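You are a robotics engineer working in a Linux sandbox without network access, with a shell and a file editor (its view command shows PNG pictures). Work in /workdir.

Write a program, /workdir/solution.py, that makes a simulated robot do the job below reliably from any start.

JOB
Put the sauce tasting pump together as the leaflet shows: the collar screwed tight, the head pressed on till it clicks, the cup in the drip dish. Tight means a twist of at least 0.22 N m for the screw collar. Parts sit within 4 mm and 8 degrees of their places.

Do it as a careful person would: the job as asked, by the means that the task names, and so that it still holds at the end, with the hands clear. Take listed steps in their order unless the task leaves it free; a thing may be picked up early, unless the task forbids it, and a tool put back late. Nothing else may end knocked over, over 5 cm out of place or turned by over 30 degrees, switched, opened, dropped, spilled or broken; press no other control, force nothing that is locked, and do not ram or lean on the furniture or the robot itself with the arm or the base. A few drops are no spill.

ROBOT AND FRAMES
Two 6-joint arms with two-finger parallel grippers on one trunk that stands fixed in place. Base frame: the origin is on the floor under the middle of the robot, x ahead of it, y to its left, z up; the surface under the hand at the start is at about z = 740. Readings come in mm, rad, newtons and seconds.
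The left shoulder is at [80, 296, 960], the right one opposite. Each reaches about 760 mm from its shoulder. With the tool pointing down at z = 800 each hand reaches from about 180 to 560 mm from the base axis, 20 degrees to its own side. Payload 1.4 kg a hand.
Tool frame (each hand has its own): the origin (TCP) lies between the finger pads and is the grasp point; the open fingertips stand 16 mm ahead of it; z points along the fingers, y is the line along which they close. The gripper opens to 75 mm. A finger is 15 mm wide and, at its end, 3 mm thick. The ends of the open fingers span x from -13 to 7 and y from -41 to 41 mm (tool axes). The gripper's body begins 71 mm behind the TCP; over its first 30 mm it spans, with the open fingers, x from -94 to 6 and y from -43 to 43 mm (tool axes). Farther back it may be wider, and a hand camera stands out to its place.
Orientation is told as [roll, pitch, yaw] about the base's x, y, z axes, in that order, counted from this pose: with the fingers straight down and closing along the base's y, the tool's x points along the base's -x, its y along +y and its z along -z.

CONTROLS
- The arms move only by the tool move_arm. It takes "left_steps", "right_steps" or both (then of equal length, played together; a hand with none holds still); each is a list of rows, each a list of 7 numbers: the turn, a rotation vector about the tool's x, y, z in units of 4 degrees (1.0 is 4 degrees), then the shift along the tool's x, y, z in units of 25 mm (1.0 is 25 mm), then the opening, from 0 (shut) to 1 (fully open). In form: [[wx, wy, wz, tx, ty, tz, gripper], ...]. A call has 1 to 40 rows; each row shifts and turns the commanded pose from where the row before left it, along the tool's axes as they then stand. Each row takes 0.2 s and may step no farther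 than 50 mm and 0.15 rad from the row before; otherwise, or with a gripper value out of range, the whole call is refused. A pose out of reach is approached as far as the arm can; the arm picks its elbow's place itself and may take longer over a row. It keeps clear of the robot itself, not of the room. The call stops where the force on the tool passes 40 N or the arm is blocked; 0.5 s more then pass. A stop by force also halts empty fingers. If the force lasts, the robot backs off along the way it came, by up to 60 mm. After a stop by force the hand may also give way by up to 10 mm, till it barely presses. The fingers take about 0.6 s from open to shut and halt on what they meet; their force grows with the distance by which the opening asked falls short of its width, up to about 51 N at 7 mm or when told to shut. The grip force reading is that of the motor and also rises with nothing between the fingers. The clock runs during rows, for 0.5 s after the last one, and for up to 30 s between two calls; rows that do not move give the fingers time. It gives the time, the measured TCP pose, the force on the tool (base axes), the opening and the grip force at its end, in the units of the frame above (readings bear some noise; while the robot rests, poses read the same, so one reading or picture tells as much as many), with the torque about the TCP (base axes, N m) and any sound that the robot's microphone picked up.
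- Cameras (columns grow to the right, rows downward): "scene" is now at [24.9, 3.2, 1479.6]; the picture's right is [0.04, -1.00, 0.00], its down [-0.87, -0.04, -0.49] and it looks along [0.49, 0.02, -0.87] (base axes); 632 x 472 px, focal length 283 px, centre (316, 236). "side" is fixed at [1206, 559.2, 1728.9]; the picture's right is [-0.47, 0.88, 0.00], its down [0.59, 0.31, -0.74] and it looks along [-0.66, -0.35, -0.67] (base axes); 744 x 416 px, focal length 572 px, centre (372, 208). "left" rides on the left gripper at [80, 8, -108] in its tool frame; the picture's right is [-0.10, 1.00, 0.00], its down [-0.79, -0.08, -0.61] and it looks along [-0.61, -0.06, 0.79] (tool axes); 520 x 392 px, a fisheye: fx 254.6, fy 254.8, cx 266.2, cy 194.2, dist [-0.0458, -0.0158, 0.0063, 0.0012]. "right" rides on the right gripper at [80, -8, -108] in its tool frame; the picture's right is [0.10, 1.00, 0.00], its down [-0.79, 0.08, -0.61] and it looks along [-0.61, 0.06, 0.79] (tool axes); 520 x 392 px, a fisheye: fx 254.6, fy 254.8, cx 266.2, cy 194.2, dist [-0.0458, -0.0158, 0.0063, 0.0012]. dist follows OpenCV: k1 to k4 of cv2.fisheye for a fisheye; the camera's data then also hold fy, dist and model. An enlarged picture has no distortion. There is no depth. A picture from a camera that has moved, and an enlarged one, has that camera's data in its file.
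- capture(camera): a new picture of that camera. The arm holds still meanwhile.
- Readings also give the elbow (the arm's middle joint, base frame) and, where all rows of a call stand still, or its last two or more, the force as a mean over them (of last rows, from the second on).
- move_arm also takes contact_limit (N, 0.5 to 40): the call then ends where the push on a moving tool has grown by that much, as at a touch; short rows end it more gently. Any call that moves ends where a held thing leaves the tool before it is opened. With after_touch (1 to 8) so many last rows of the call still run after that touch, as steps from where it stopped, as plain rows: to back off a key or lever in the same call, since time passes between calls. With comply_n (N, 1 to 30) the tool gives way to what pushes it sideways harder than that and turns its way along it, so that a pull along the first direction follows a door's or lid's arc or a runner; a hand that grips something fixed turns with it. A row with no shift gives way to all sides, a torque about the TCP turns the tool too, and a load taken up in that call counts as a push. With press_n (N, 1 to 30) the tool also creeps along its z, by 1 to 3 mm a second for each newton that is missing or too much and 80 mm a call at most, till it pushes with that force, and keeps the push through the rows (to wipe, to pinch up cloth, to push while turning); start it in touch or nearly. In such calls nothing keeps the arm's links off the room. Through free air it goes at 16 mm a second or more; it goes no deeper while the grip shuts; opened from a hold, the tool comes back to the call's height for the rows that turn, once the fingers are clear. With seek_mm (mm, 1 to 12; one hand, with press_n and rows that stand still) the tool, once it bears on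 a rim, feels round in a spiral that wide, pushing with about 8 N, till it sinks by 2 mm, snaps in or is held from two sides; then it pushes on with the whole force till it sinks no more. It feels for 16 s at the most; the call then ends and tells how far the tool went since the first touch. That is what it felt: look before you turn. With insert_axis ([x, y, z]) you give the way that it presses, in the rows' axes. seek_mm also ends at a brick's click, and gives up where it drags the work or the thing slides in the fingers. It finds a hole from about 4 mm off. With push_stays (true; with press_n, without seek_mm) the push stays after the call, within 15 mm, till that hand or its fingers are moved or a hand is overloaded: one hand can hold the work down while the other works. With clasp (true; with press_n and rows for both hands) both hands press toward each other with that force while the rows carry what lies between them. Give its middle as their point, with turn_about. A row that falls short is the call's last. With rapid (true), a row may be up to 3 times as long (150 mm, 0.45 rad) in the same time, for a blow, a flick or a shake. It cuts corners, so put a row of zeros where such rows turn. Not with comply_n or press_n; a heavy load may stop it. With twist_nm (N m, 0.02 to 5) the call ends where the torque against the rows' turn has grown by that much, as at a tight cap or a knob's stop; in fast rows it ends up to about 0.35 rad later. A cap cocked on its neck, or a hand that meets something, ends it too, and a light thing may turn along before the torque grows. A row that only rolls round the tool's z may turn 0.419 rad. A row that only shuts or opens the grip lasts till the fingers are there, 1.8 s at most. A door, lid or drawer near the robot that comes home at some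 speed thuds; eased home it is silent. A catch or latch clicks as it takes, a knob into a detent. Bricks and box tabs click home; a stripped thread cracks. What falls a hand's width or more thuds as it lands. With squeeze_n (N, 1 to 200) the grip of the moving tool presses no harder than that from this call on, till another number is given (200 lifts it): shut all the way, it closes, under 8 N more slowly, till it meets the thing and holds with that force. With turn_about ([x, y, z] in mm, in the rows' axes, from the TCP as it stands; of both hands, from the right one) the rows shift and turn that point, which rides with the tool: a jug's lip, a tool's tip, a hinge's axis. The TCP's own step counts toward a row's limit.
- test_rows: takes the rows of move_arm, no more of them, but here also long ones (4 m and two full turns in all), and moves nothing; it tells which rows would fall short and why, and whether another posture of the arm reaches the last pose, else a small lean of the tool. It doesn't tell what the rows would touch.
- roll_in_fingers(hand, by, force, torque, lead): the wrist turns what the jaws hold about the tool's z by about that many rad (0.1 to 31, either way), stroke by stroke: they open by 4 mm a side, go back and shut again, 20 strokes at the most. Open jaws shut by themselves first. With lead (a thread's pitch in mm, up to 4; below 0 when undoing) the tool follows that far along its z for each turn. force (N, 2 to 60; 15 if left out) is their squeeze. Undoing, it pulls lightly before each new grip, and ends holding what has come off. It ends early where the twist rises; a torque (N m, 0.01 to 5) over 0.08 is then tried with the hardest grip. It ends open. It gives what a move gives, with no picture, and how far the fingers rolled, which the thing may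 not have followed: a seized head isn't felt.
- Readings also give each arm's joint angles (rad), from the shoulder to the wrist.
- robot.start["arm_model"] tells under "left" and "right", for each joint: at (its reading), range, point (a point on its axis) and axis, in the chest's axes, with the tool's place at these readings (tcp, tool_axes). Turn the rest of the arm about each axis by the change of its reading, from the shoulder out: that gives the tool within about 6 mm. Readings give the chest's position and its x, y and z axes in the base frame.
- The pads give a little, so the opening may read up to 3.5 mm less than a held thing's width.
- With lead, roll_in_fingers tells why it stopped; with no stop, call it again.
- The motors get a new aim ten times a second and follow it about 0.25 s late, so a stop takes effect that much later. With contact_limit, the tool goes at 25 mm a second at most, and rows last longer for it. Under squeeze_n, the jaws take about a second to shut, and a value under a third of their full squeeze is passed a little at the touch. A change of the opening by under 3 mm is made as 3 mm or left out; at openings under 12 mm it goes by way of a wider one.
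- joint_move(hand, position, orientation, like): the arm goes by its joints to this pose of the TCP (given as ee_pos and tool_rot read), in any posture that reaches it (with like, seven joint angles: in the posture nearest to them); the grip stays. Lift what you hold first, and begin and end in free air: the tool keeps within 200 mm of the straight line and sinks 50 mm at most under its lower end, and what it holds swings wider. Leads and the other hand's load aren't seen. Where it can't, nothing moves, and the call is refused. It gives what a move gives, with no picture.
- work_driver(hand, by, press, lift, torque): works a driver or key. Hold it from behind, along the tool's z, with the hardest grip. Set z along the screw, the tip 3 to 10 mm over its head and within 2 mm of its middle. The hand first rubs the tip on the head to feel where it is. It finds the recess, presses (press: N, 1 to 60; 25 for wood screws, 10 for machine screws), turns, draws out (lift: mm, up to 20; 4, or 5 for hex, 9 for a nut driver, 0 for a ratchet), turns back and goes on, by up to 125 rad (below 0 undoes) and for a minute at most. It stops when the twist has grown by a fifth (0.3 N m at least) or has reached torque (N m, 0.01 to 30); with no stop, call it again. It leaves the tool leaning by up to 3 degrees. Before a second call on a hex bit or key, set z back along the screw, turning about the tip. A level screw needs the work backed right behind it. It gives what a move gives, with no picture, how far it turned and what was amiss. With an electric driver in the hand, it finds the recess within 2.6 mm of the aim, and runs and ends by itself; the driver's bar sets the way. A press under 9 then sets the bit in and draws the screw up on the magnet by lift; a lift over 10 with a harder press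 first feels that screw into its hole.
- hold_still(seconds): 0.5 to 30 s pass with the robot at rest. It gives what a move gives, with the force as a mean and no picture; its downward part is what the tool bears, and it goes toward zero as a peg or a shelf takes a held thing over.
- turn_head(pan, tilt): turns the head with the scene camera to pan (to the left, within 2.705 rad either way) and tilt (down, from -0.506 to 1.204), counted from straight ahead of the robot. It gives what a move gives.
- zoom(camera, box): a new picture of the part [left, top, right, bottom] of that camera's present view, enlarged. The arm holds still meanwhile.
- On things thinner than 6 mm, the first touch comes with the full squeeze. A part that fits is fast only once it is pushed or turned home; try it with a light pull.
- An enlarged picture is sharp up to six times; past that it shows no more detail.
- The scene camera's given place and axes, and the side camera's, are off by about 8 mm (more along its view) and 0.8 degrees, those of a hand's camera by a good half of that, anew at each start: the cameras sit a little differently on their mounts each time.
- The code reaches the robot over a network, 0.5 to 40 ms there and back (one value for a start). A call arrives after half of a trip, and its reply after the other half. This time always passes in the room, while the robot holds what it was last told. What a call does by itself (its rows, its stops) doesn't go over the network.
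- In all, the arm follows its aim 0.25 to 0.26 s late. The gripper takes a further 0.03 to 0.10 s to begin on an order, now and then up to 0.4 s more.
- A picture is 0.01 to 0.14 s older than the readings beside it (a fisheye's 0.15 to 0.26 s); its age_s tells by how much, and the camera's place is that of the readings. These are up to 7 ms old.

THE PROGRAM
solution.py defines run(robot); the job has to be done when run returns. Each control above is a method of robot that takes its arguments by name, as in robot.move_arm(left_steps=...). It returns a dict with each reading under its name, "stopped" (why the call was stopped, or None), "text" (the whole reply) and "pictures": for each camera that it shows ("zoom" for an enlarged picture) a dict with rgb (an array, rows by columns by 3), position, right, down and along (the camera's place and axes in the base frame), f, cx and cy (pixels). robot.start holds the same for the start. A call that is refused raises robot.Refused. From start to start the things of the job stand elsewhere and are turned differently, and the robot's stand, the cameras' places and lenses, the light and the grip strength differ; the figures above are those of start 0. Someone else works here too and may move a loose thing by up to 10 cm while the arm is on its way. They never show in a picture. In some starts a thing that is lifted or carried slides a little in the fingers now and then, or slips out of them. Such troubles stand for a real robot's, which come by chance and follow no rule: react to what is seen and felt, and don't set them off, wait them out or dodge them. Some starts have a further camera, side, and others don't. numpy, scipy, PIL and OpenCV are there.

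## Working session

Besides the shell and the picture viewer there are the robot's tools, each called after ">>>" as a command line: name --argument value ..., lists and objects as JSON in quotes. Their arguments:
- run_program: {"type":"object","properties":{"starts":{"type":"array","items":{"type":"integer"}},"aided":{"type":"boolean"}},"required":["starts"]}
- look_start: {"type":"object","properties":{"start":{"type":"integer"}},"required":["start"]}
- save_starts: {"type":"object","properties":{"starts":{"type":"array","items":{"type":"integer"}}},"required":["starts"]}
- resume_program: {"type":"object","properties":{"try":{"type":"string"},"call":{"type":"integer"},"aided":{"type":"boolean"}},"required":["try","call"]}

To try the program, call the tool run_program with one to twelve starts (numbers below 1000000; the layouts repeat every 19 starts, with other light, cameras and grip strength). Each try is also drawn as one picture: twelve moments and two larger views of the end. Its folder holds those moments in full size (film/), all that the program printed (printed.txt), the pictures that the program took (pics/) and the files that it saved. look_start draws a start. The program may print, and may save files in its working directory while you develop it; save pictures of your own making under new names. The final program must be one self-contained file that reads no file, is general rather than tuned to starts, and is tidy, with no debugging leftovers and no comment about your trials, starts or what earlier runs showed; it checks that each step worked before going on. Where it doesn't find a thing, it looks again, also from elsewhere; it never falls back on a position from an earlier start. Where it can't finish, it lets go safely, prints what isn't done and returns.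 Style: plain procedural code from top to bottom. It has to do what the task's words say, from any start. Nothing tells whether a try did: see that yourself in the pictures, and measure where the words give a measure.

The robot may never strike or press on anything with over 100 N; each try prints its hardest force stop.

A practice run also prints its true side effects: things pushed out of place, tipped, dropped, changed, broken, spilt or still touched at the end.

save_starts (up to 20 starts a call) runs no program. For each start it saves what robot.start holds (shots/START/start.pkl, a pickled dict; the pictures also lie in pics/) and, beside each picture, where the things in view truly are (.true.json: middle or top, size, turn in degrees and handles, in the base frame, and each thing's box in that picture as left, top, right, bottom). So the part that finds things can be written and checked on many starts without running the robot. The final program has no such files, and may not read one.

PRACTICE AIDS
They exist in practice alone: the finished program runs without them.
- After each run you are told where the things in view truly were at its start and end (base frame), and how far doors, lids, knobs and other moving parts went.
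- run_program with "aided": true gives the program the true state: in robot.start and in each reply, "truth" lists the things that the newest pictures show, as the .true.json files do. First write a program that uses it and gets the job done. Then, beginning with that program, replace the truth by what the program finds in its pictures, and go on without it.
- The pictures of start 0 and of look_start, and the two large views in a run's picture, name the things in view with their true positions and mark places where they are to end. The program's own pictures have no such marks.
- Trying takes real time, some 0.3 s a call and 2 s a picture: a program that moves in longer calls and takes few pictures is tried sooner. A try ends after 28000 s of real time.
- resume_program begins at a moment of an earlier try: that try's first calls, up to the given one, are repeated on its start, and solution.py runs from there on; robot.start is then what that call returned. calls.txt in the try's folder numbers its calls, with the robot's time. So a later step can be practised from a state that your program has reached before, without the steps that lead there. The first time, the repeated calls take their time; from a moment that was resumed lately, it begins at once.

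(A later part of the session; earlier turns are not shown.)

View /workdir/runs/069_start302/film.png

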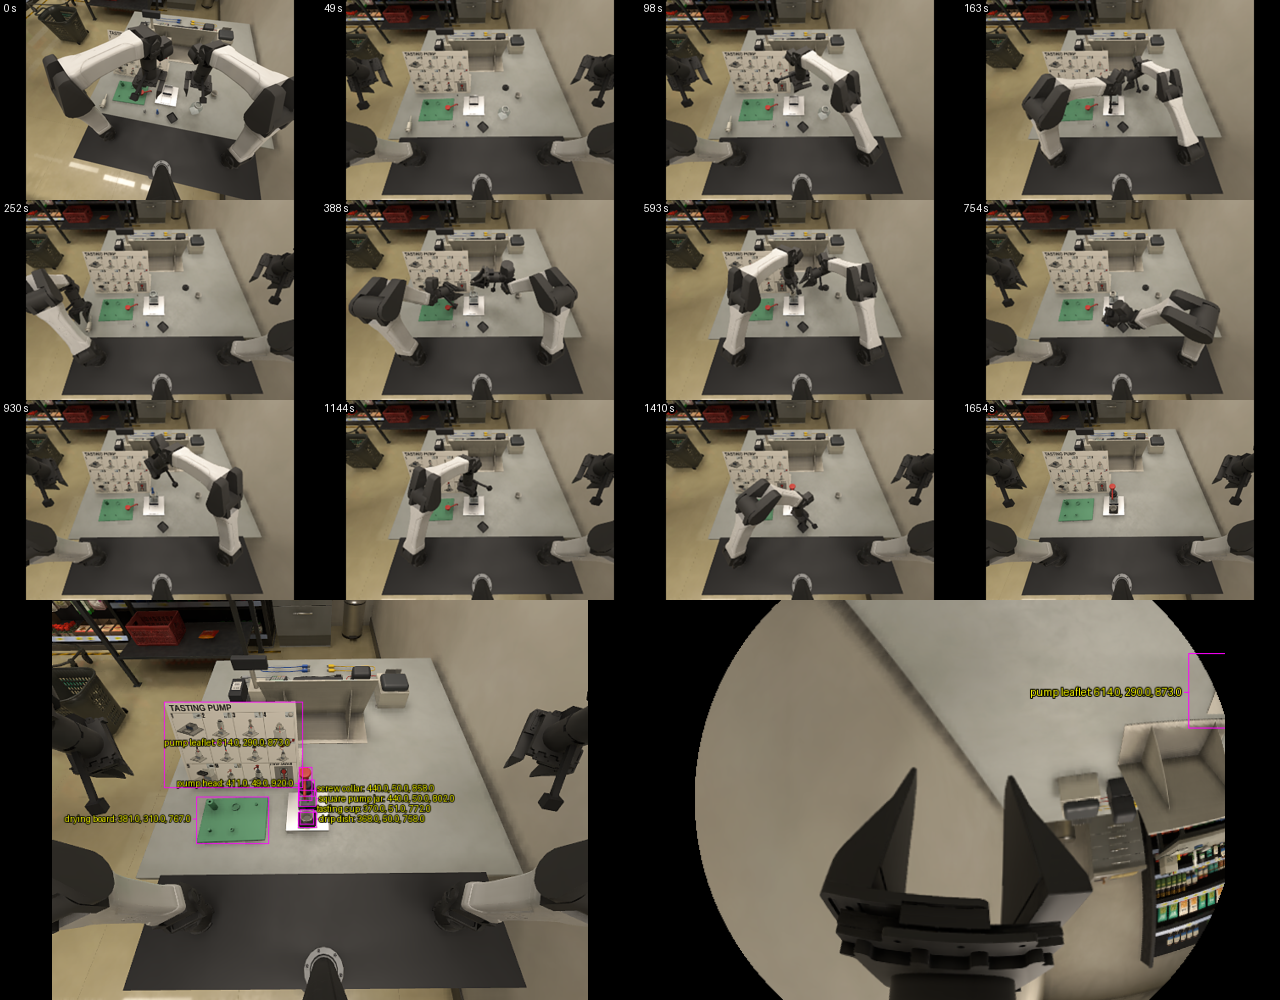

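```bash
cd /workdir; cat /tmp/grid.py; ls runs/069_start302/pics | grep -c png; ls runs/069_start302/pics | grep png | sed -n 1,400p | tr '\n' ' ' | cut -c1-2500; echo; cut -d' ' -f4- runs/069_start30*/calls.txt | sort | uniq -c | sort -rn | head
```

```text
import sys,cv2,numpy as np,json,glob
run=sys.argv[1]; cols=int(sys.argv[2]); lo,hi=int(sys.argv[3]),int(sys.argv[4])
fs=sorted((int(f.split('/')[-1].split('_')[0]),f) for f in glob.glob(f'/workdir/runs/{run}/pics/*_zoom.png'))
ims=[]; w=1600//cols
for k,f in fs:
    if lo<=k<=hi:
        im=cv2.imread(f); im=(255*(im/255.)**0.75).astype(np.uint8); s=w/max(im.shape[:2]); im=cv2.resize(im,None,fx=s,fy=s,interpolation=cv2.INTER_AREA)
        c=np.zeros((w,w,3),np.uint8); c[:im.shape[0],:im.shape[1]]=im[:w,:w]; cv2.putText(c,str(k),(3,18),0,0.6,(0,255,255),2); ims.append(c)
while len(ims)%cols: ims.append(np.zeros_like(ims[0]))
cv2.imwrite('/workdir/m.png',np.vstack([np.hstack(ims[i:i+cols]) for i in range(0,len(ims),cols)]))
274
000_left.png 000_right.png 000_scene.png 000_side.png 005_scene.png 006_zoom.png 007_zoom.png 008_zoom.png 009_zoom.png 010_zoom.png 011_zoom.png 013_zoom.png 014_zoom.png 015_zoom.png 016_zoom.png 017_zoom.png 018_zoom.png 019_zoom.png 020_zoom.png 021_zoom.png 023_zoom.png 024_zoom.png 025_zoom.png 027_zoom.png 029_zoom.png 031_zoom.png 032_zoom.png 034_zoom.png 039_zoom.png 042_zoom.png 047_zoom.png 051_zoom.png 054_zoom.png 058_zoom.png 061_zoom.png 068_zoom.png 071_zoom.png 076_zoom.png 080_zoom.png 083_zoom.png 087_zoom.png 090_zoom.png 093_zoom.png 094_zoom.png 1004_zoom.png 1006_zoom.png 100_zoom.png 103_zoom.png 1048_zoom.png 1050_zoom.png 1062_zoom.png 1064_zoom.png 1082_zoom.png 1084_zoom.png 108_zoom.png 1091_zoom.png 1095_zoom.png 1102_zoom.png 112_zoom.png 1132_zoom.png 1150_zoom.png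 1168_zoom.png 1185_zoom.png 1204_zoom.png 123_zoom.png 1248_zoom.png 1263_zoom.png 1266_zoom.png 1269_zoom.png 1272_zoom.png 1273_zoom.png 1278_zoom.png 1280_zoom.png 1284_zoom.png 1287_zoom.png 128_zoom.png 1298_zoom.png 1302_zoom.png 1306_zoom.png 1315_zoom.png 1317_zoom.png 1329_zoom.png 132_zoom.png 1331_zoom.png 1335_zoom.png 1337_zoom.png 1340_zoom.png 1342_zoom.png 1361_zoom.png 1363_zoom.png 1384_zoom.png 1387_zoom.png 1390_zoom.png 1391_zoom.png 1397_zoom.png 1400_zoom.png 1404_zoom.png 1407_zoom.png 1419_zoom.png 1424_zoom.png 1429_zoom.png 1435_zoom.png 1437_zoom.png 1441_zoom.png 1443_zoom.png 1463_zoom.png 1465_zoom.png 1474_zoom.png 147_zoom.png 1480_zoom.png 1484_zoom.png 1485_zoom.png 1489_zoom.png 1495_zoom.png 1499_zoom.png 149_zoom.png 1504_zoom.png 1512_zoom.png 1516_zoom.png 1521_zoom.png 1531_zoom.png 1533_zoom.png 1545_zoom.png 1547_zoom.png 1560_zoom.png 1562_zoom.png 1568_zoom.png 1570_zoom.png 1588_zoom.png 1590_zoom.png 1602_zoom.png 1604_zoom.png 1621_zoom.png 1623_zoom.png 1629_zoom.png 162_zoom.png 1632_zoom.png 1635_zoom.png 1639_zoom.png 1642_zoom.png 1645_zoom.png 164_zoom.png 174_zoom.png 176_zoom.png 189_zoom.png 191_zoom.png 197_zoom.png 199_zoom.png 227_zoom.png 229_zoom.png 237_zoom.png 241_zoom.png 245_zoom.png 246_zoom.png 247_zoom.png 248_zoom.png 253_zoom.png 259_zoom.png 264_zoom.png 273_zoom.png 282_zoom.png 286_zoom.png 291_zoom.png 313_zoom.png 317_zoom.png 318_zoom.png 322_zoom.png 328_zoom.png 333_zoom.png 337_zoom.png 345_zoom.png 350_zoom.png 354_zoom.png 359_zoom.png 361_zoom.png 364_zoom.png 367_zoom.png 372_zoom.png 374_zoom.png 381_zoom.png 383_zoom.png 436_zoom.png 438_zoom.png 444_zoom.png 449_zoom.png 452_z

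  11974 move_arm
   2878 zoom
   2371 hold_still
     10 turn_head
     10 capture
```

```bash
cd /workdir; python /tmp/grid.py 069_start302 8 430 720
```

```text
(no output)
```

View /workdir/m.png

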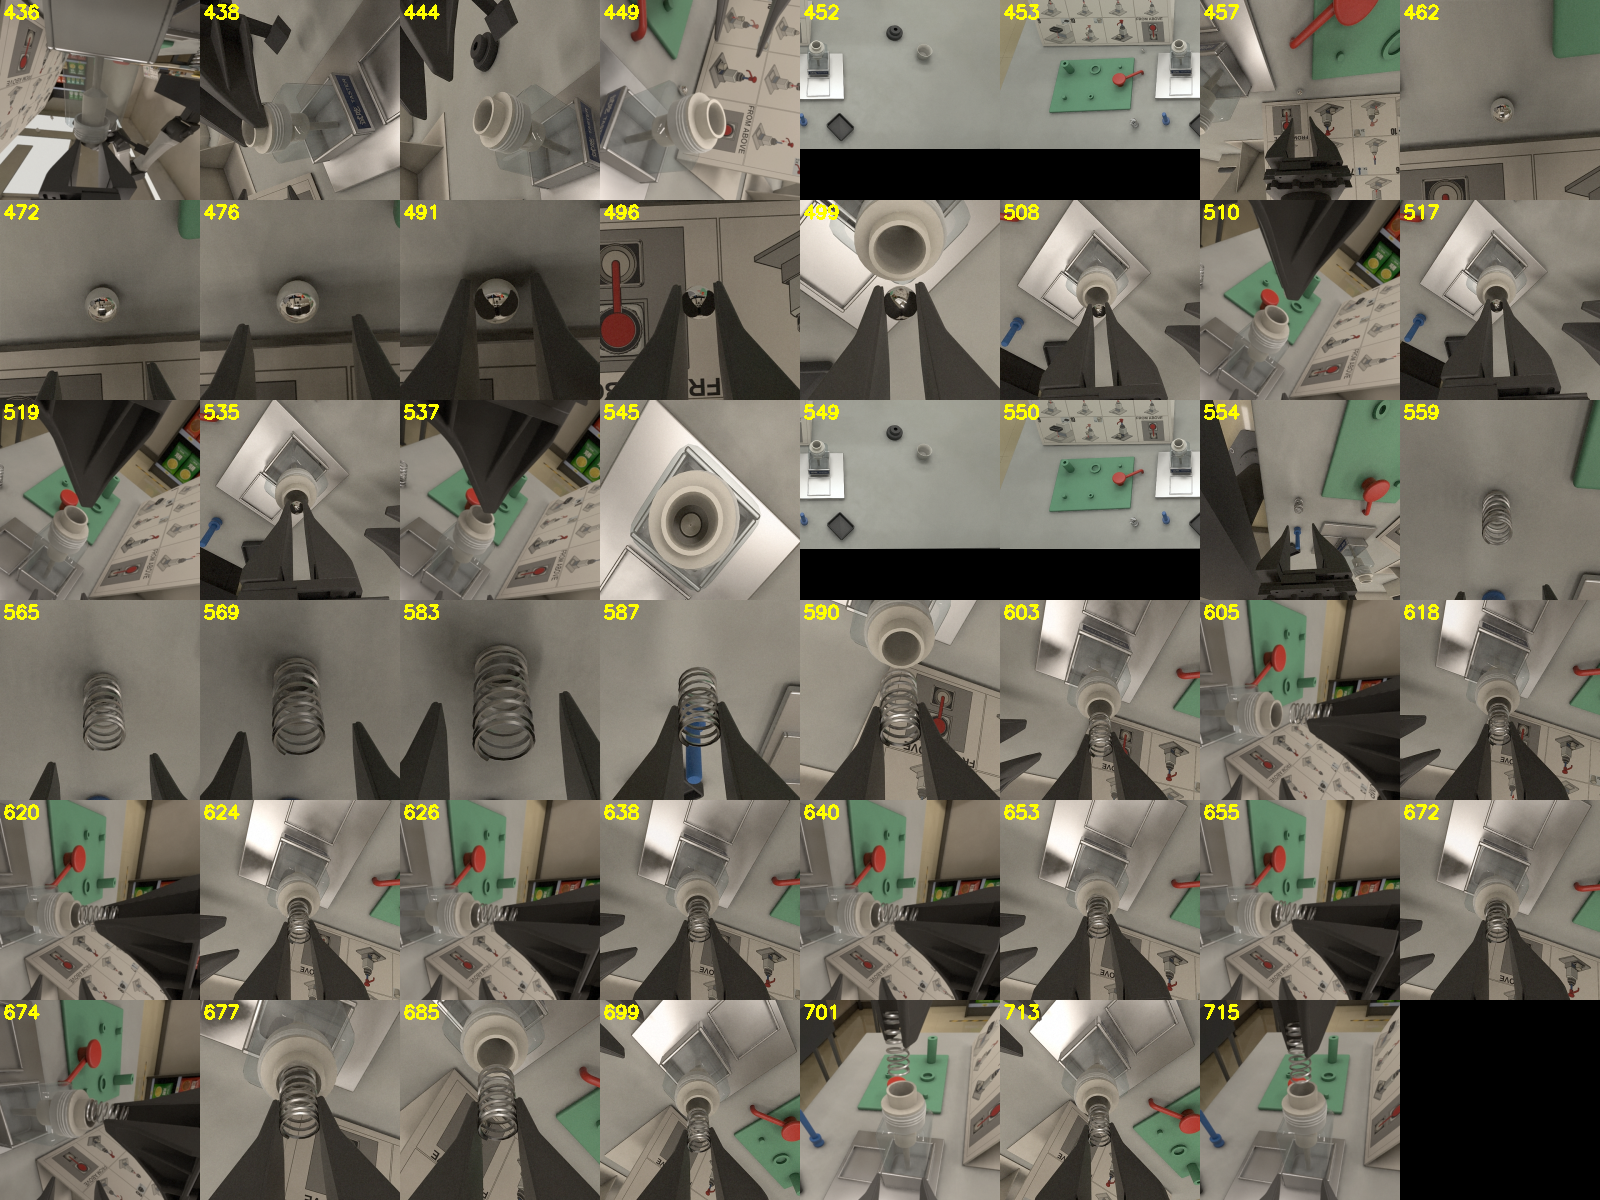

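```bash
cd /workdir; for s in 300 301 302 303 304 305 306 307 308 309 310 311; do echo -n "$s: "; ls runs/069_start$s/pics/*_zoom.png | wc -l; done; python /tmp/grid.py 069_start301 14 30 1150; cp m.png m1.png; python /tmp/grid.py 069_start301 14 1151 3000; cp m.png m2.png
```

```text
300: 284
301: 362
302: 269
303: 252
304: 275
305: 321
306: 257
307: 284
308: 308
309: 266
310: 257
311: 256
```

View /workdir/m1.png

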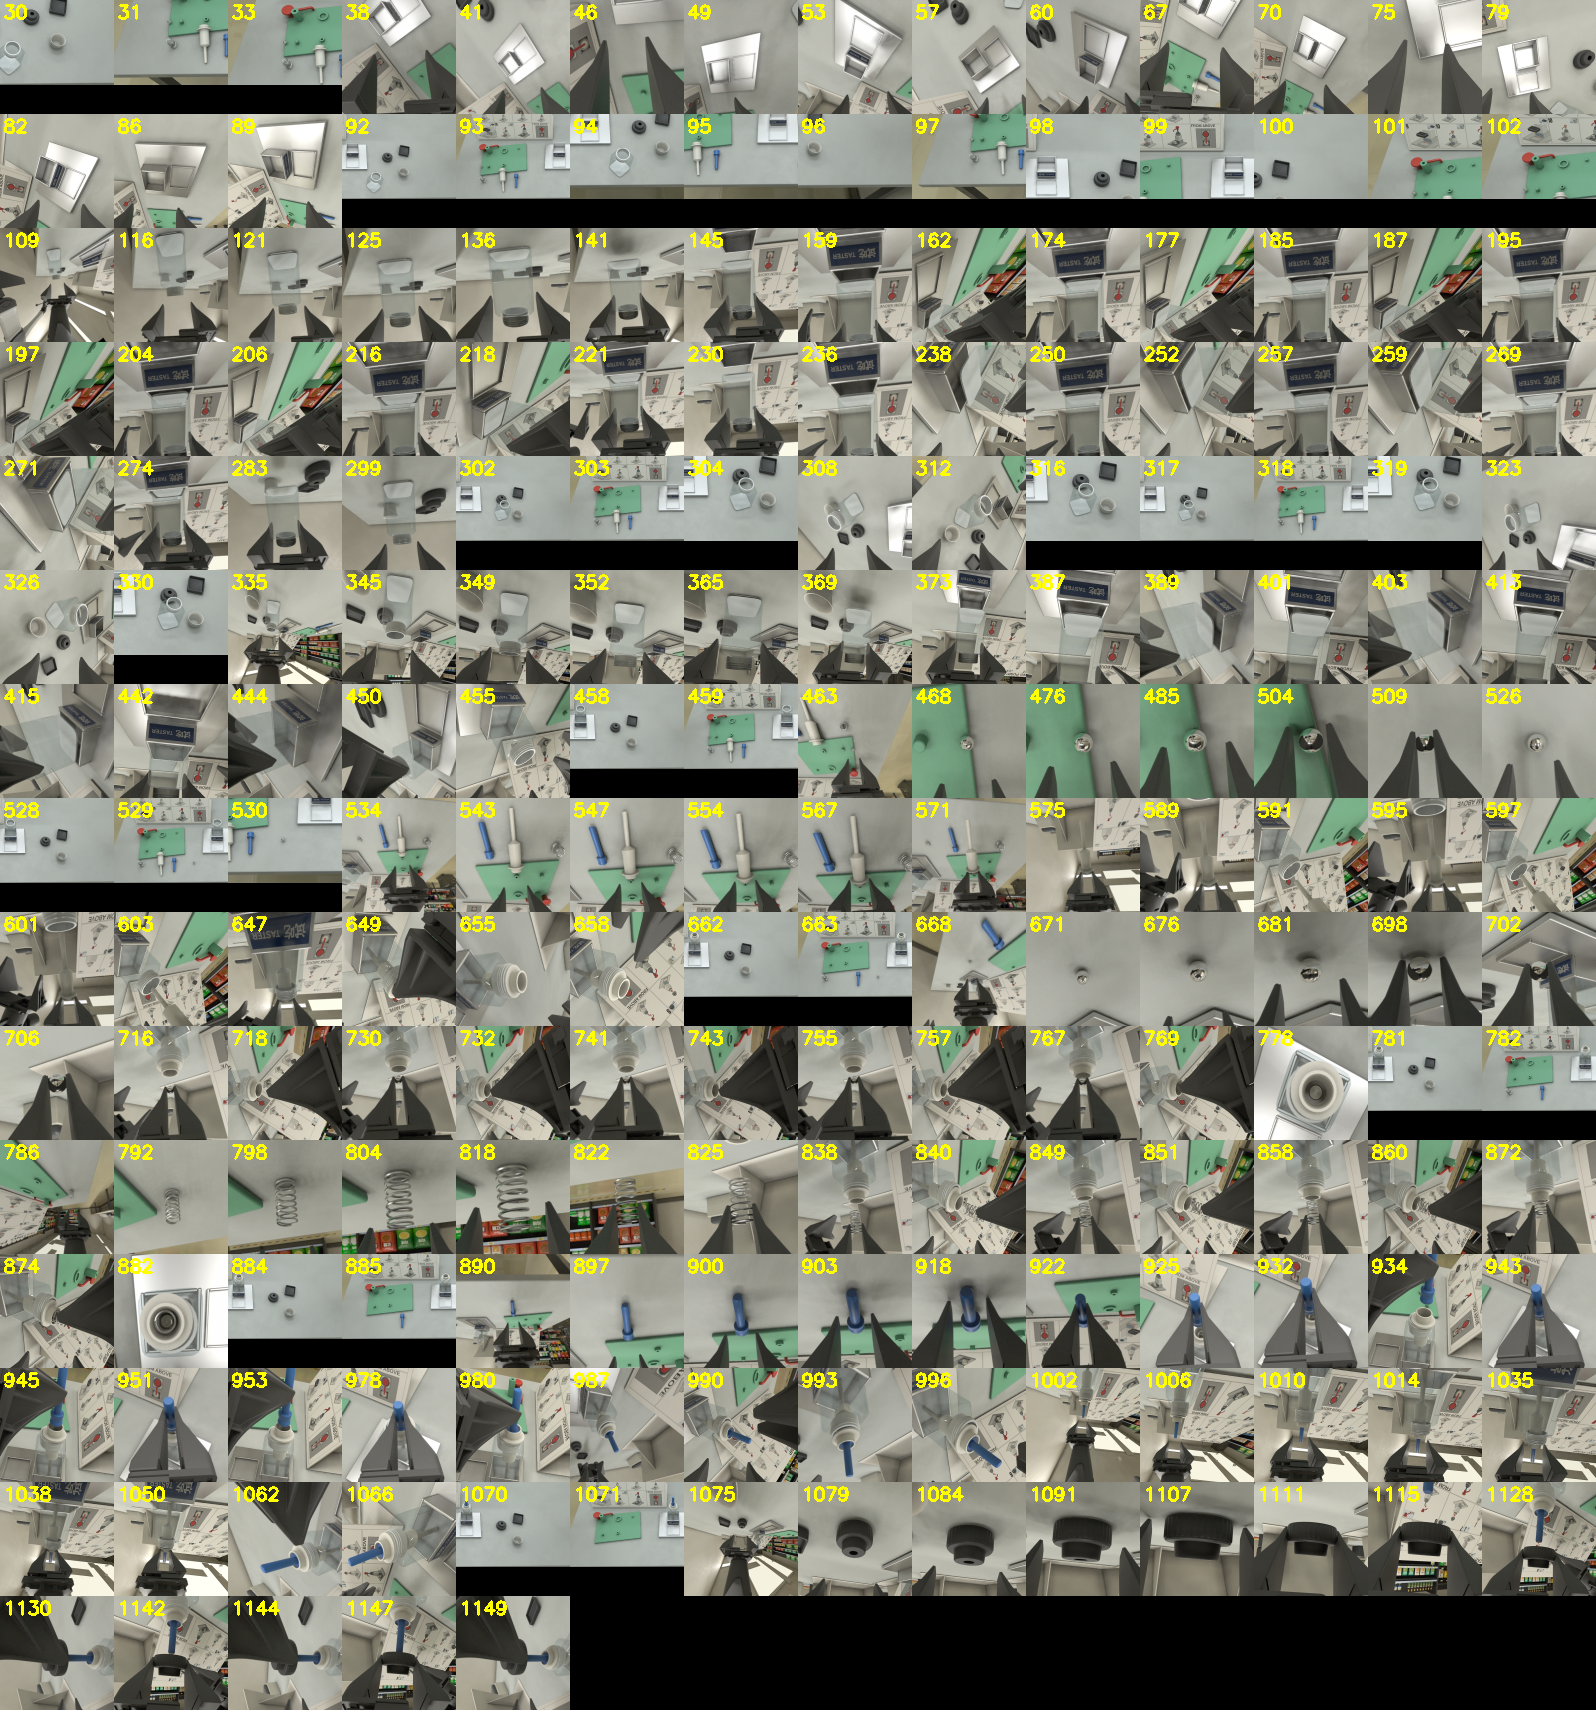

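View /workdir/m2.png

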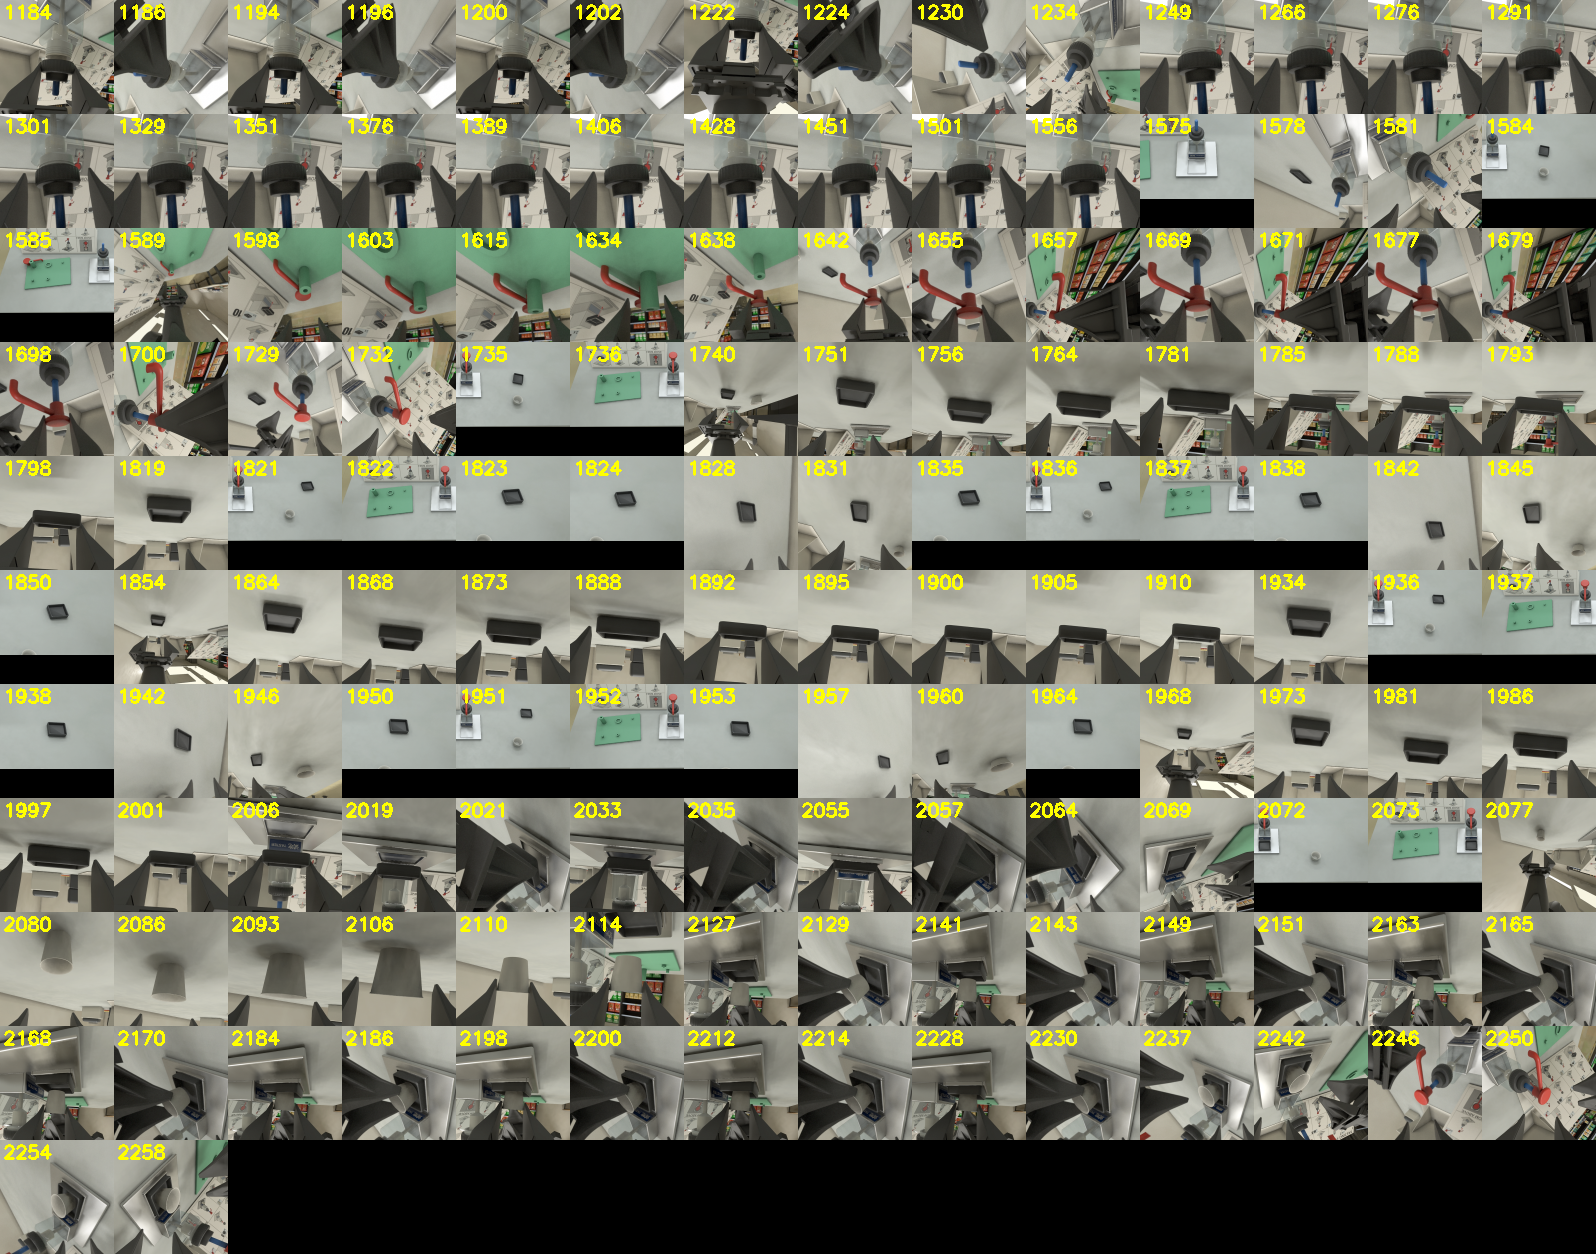

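```bash
cd /workdir; python /tmp/grid.py 069_start305 18 90 3000; cp m.png m1.png; python /tmp/grid.py 069_start308 18 90 3000; cp m.png m2.png; python /tmp/grid.py 069_start300 18 90 3000; cp m.png m3.png
```

```text
(no output)
```

View /workdir/m1.png

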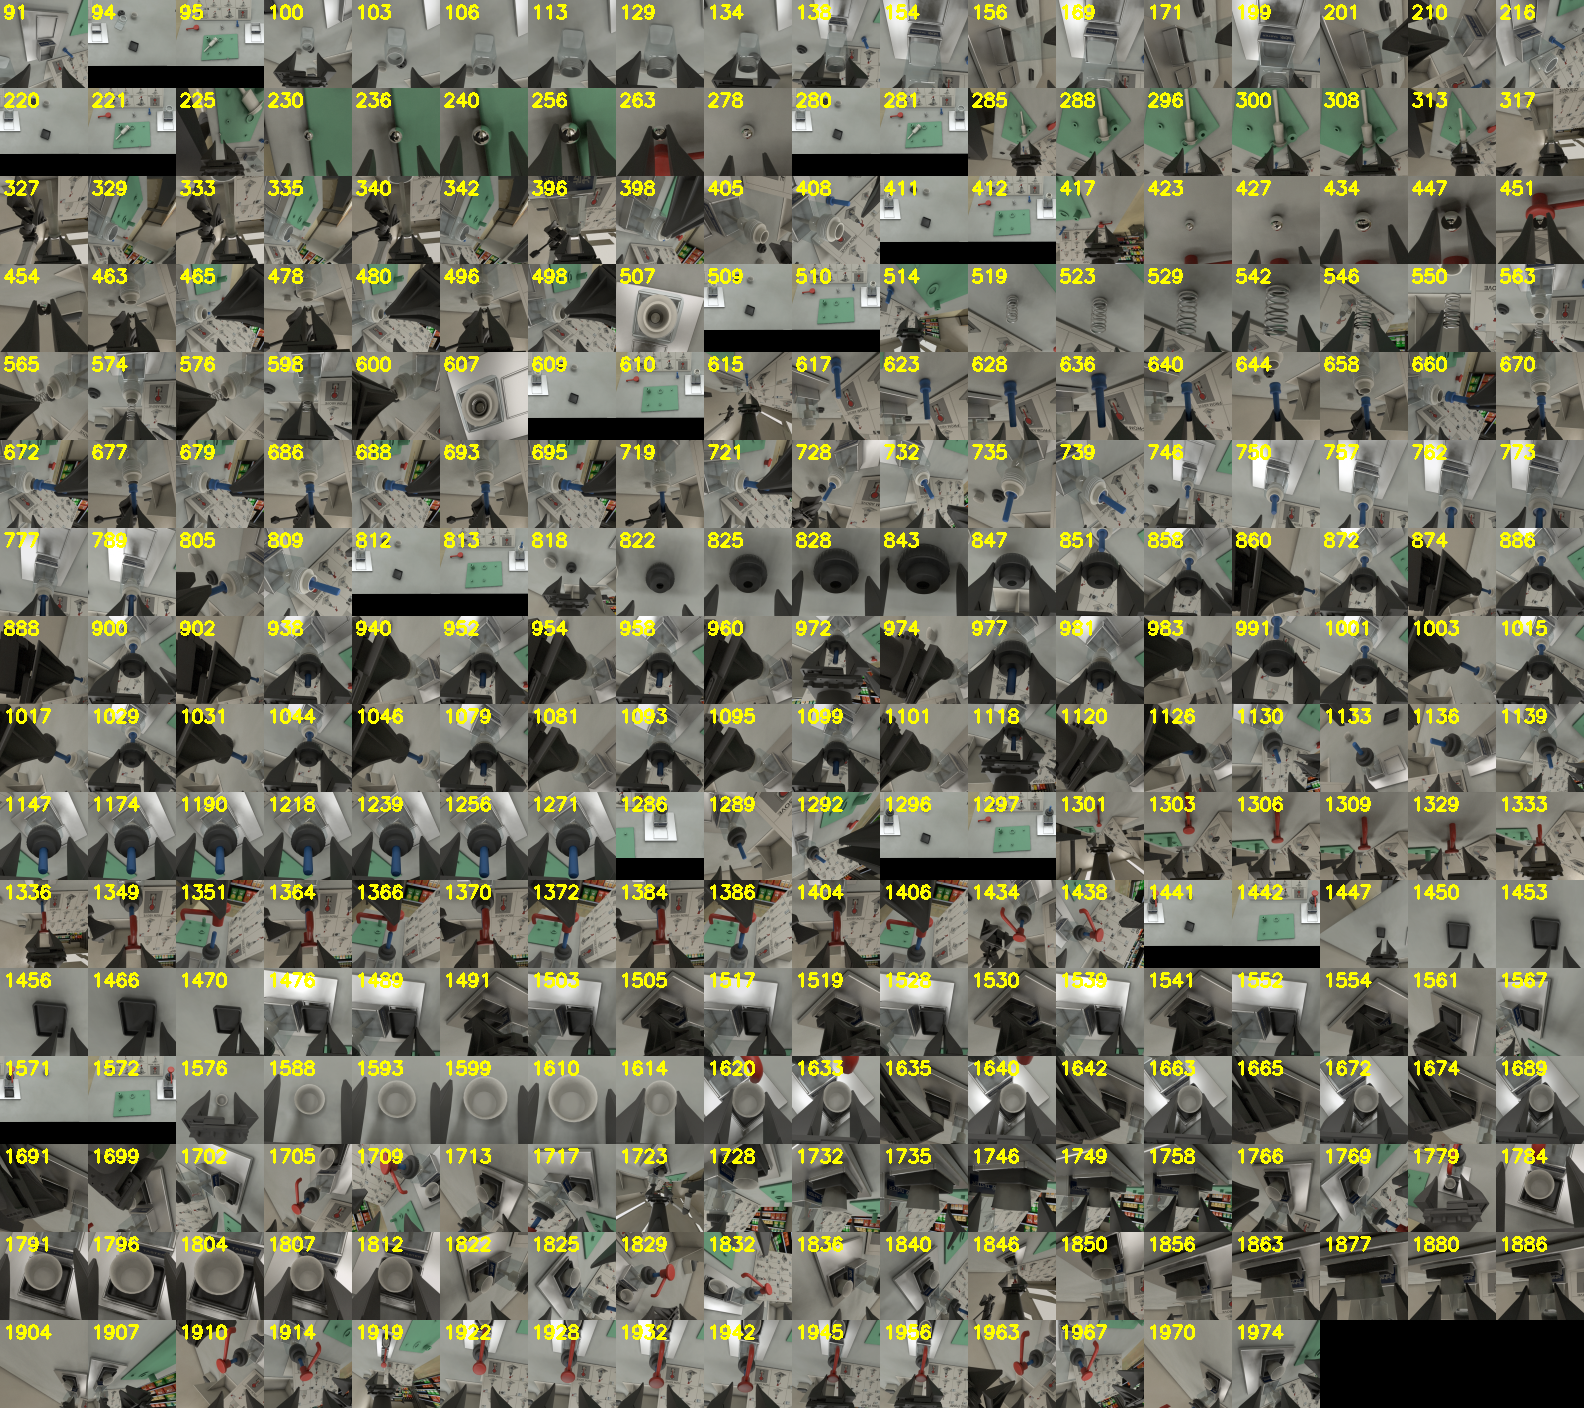

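View /workdir/m2.png

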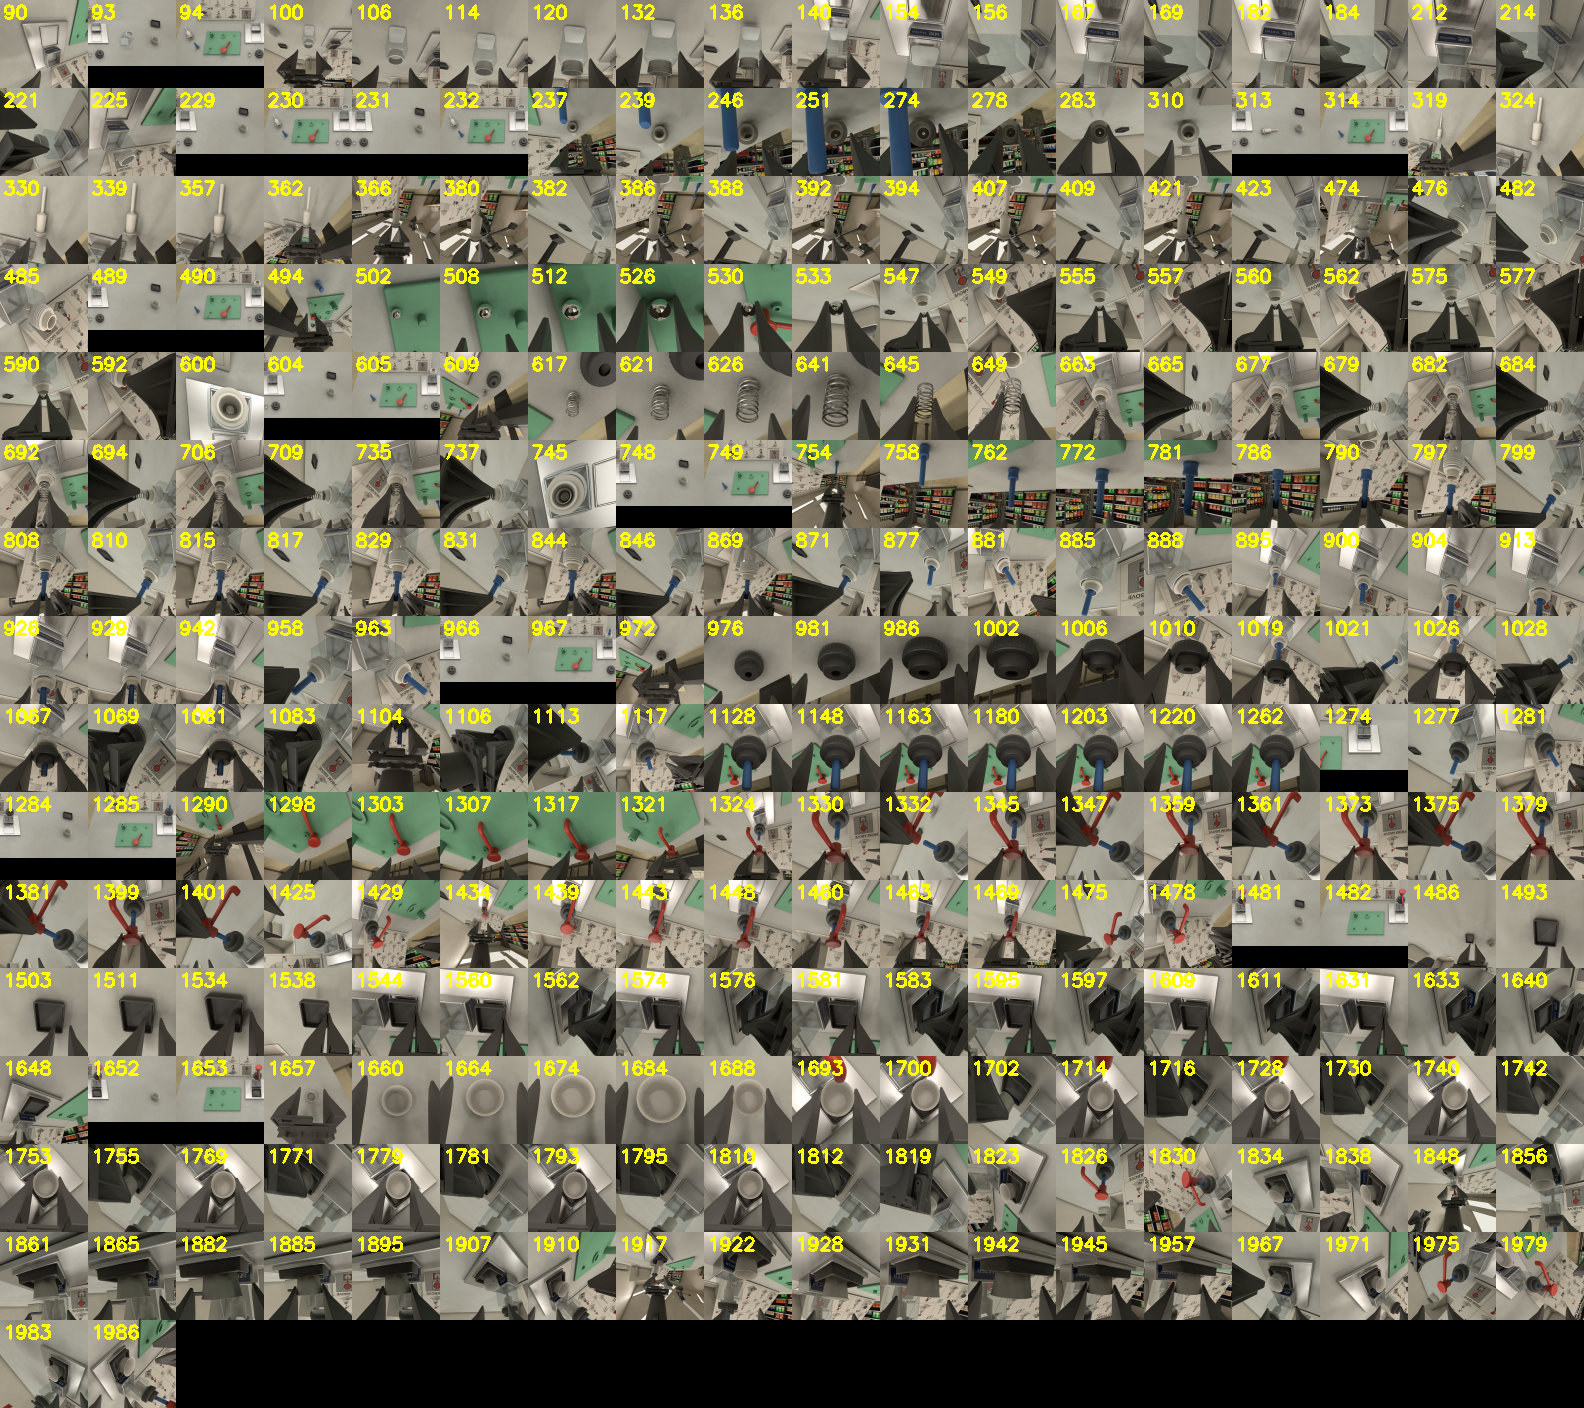

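View /workdir/m3.png

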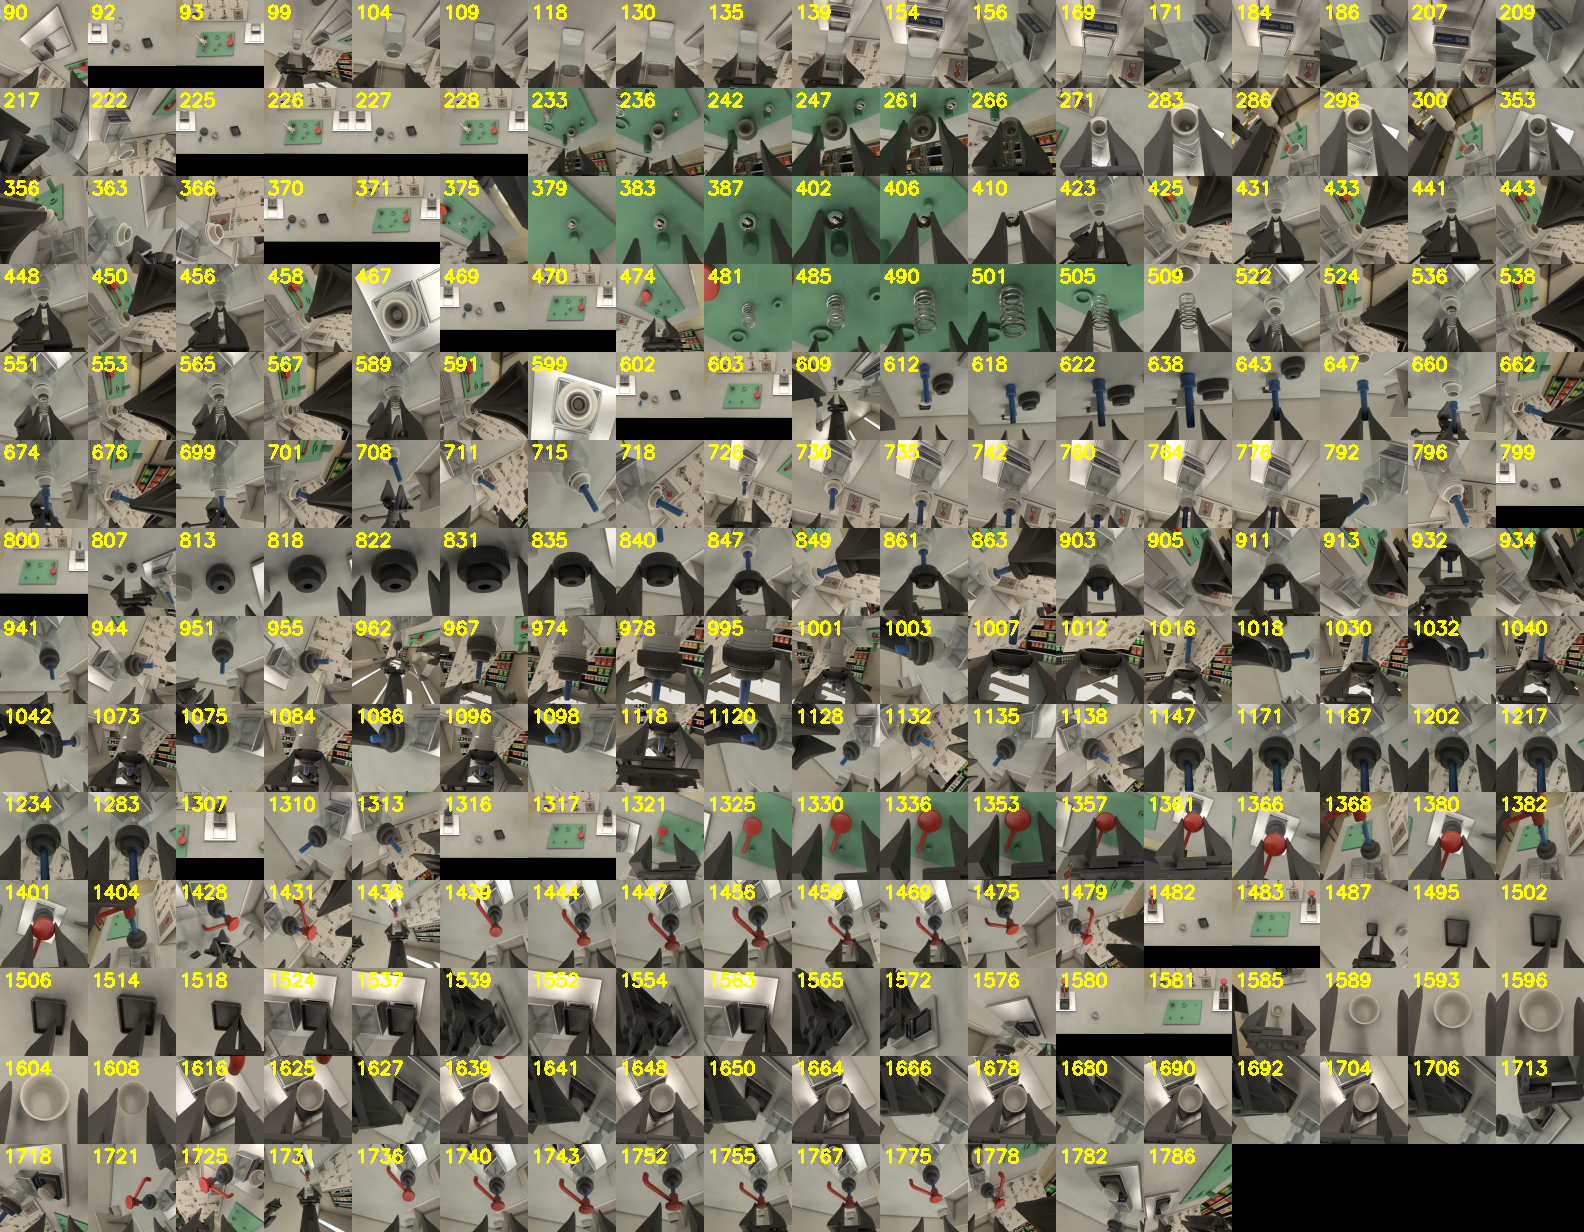

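```bash
cd /workdir; for s in 303 304 306 307 309 310 311; do python /tmp/grid.py 069_start$s 18 90 3000; cp m.png g$s.png; done; python /tmp/grid.py 069_start302 18 90 3000; cp m.png g302.png; cmp solution.py runs/069_start311/solution.py && echo same; grep -n -i -E "open\(|pickle|truth|debug|trial|\brun [0-9]|start [0-9]|imwrite|\.save\(|print\(" solution.py; grep -n "^import\|^from" solution.py; grep -n "#" solution.py; sed -n '/^def run/,$p' solution.py; head -20 solution.py
```

```text
same
2303:            print(f"Not done: {label} ({trouble})")
2305:                print("Not begun:", "; ".join(later[0] for later in STEPS[k + 1:]) or "nothing")
6:from contextlib import suppress
7:from types import SimpleNamespace as Record
9:import cv2
10:import numpy as np
11:from scipy.sparse.csgraph import shortest_path
12:from scipy.spatial.distance import cdist
13:from scipy.spatial.transform import Rotation
39:# ---------------------------------------------------------------- poses
108:# ---------------------------------------------------------------- shapes
310:# ---------------------------------------------------------------- edges in pictures
506:# ---------------------------------------------------------------- the arms
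515:# An arm's errors, in order: each joint's offset, sag, sine term, cosine term and play, then the camera's mount.
598:# ---------------------------------------------------------------- what is believed
599:# state.known holds each arm's errors, the scene camera's pose and the pose of each thing that has been found
600:# (in the tool frame while it is held). state.doubt is their joint covariance. Each sighting corrects them all.
689:# ---------------------------------------------------------------- keeping clear
703:# What the robot keeps its arms out of, going by their readings.
706:# The fittings behind the work and the wall beside it, in the stand's frame.
785:# ---------------------------------------------------------------- moving
786:# state.aim holds the pose each arm was last told. The soft joints trail it, the more the harder the tool presses.
787:# In free air they trail it only by their sag, which keeps the reckoning of the aim from drifting.
983:# ---------------------------------------------------------------- looking
1109:# ---------------------------------------------------------------- finding things
1111:# How a thing can rest, the usual ways first: its direction that points up, and the height of its middle.
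1124:# Ways of standing on an edge from which a part that was upside down tips over into a handier rest.
1426:# ---------------------------------------------------------------- choosing how to hold a part
1449:# What the cameras go by while a part is set down, if not just by the thing that it goes onto; the plainest first.
1452:# Parts that may drag the one beneath them out of its seat when they are taken up again.
1658:# ---------------------------------------------------------------- taking and setting down
1859:# ---------------------------------------------------------------- fitting
2040:# ---------------------------------------------------------------- screwing the collar down
2141:# ---------------------------------------------------------------- the job
def run(robot):
    begin(robot)
    for k, (label, step, *arguments) in enumerate(STEPS):
        try:
            insist(step, *arguments)
        except Exception as trouble:
            print(f"Not done: {label} ({trouble})")
            if step in (survey, install, screw_collar):
                print("Not begun:", "; ".join(later[0] for later in STEPS[k + 1:]) or "nothing")
                break
    for release in (put_aside, let_go):
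        for name in list(state.held):
            with suppress(Trouble):
                release(name)
    for hand in [*SIDE] * 2:
        with suppress(Trouble):
            travel(hand, PARKED)
"""Puts the sauce tasting pump together in the leaflet's order.

Things are found by laying the outlines of their known shapes on the edges in the pictures.
Poses are 4 x 4 matrices in the base frame, in mm. A part's own z axis points up when it is fitted.
"""
from contextlib import suppress
from types import SimpleNamespace as Record

import cv2
import numpy as np
from scipy.sparse.csgraph import shortest_path
from scipy.spatial.distance import cdist
from scipy.spatial.transform import Rotation

TABLE = 740.0
DEG = np.pi / 180
EYE = np.eye(4)
UP = np.array([0.0, 0.0, 1.0])
SIDE = {"left": 1, "right": -1}
OTHER = {"left": "right", "right": "left"}
```

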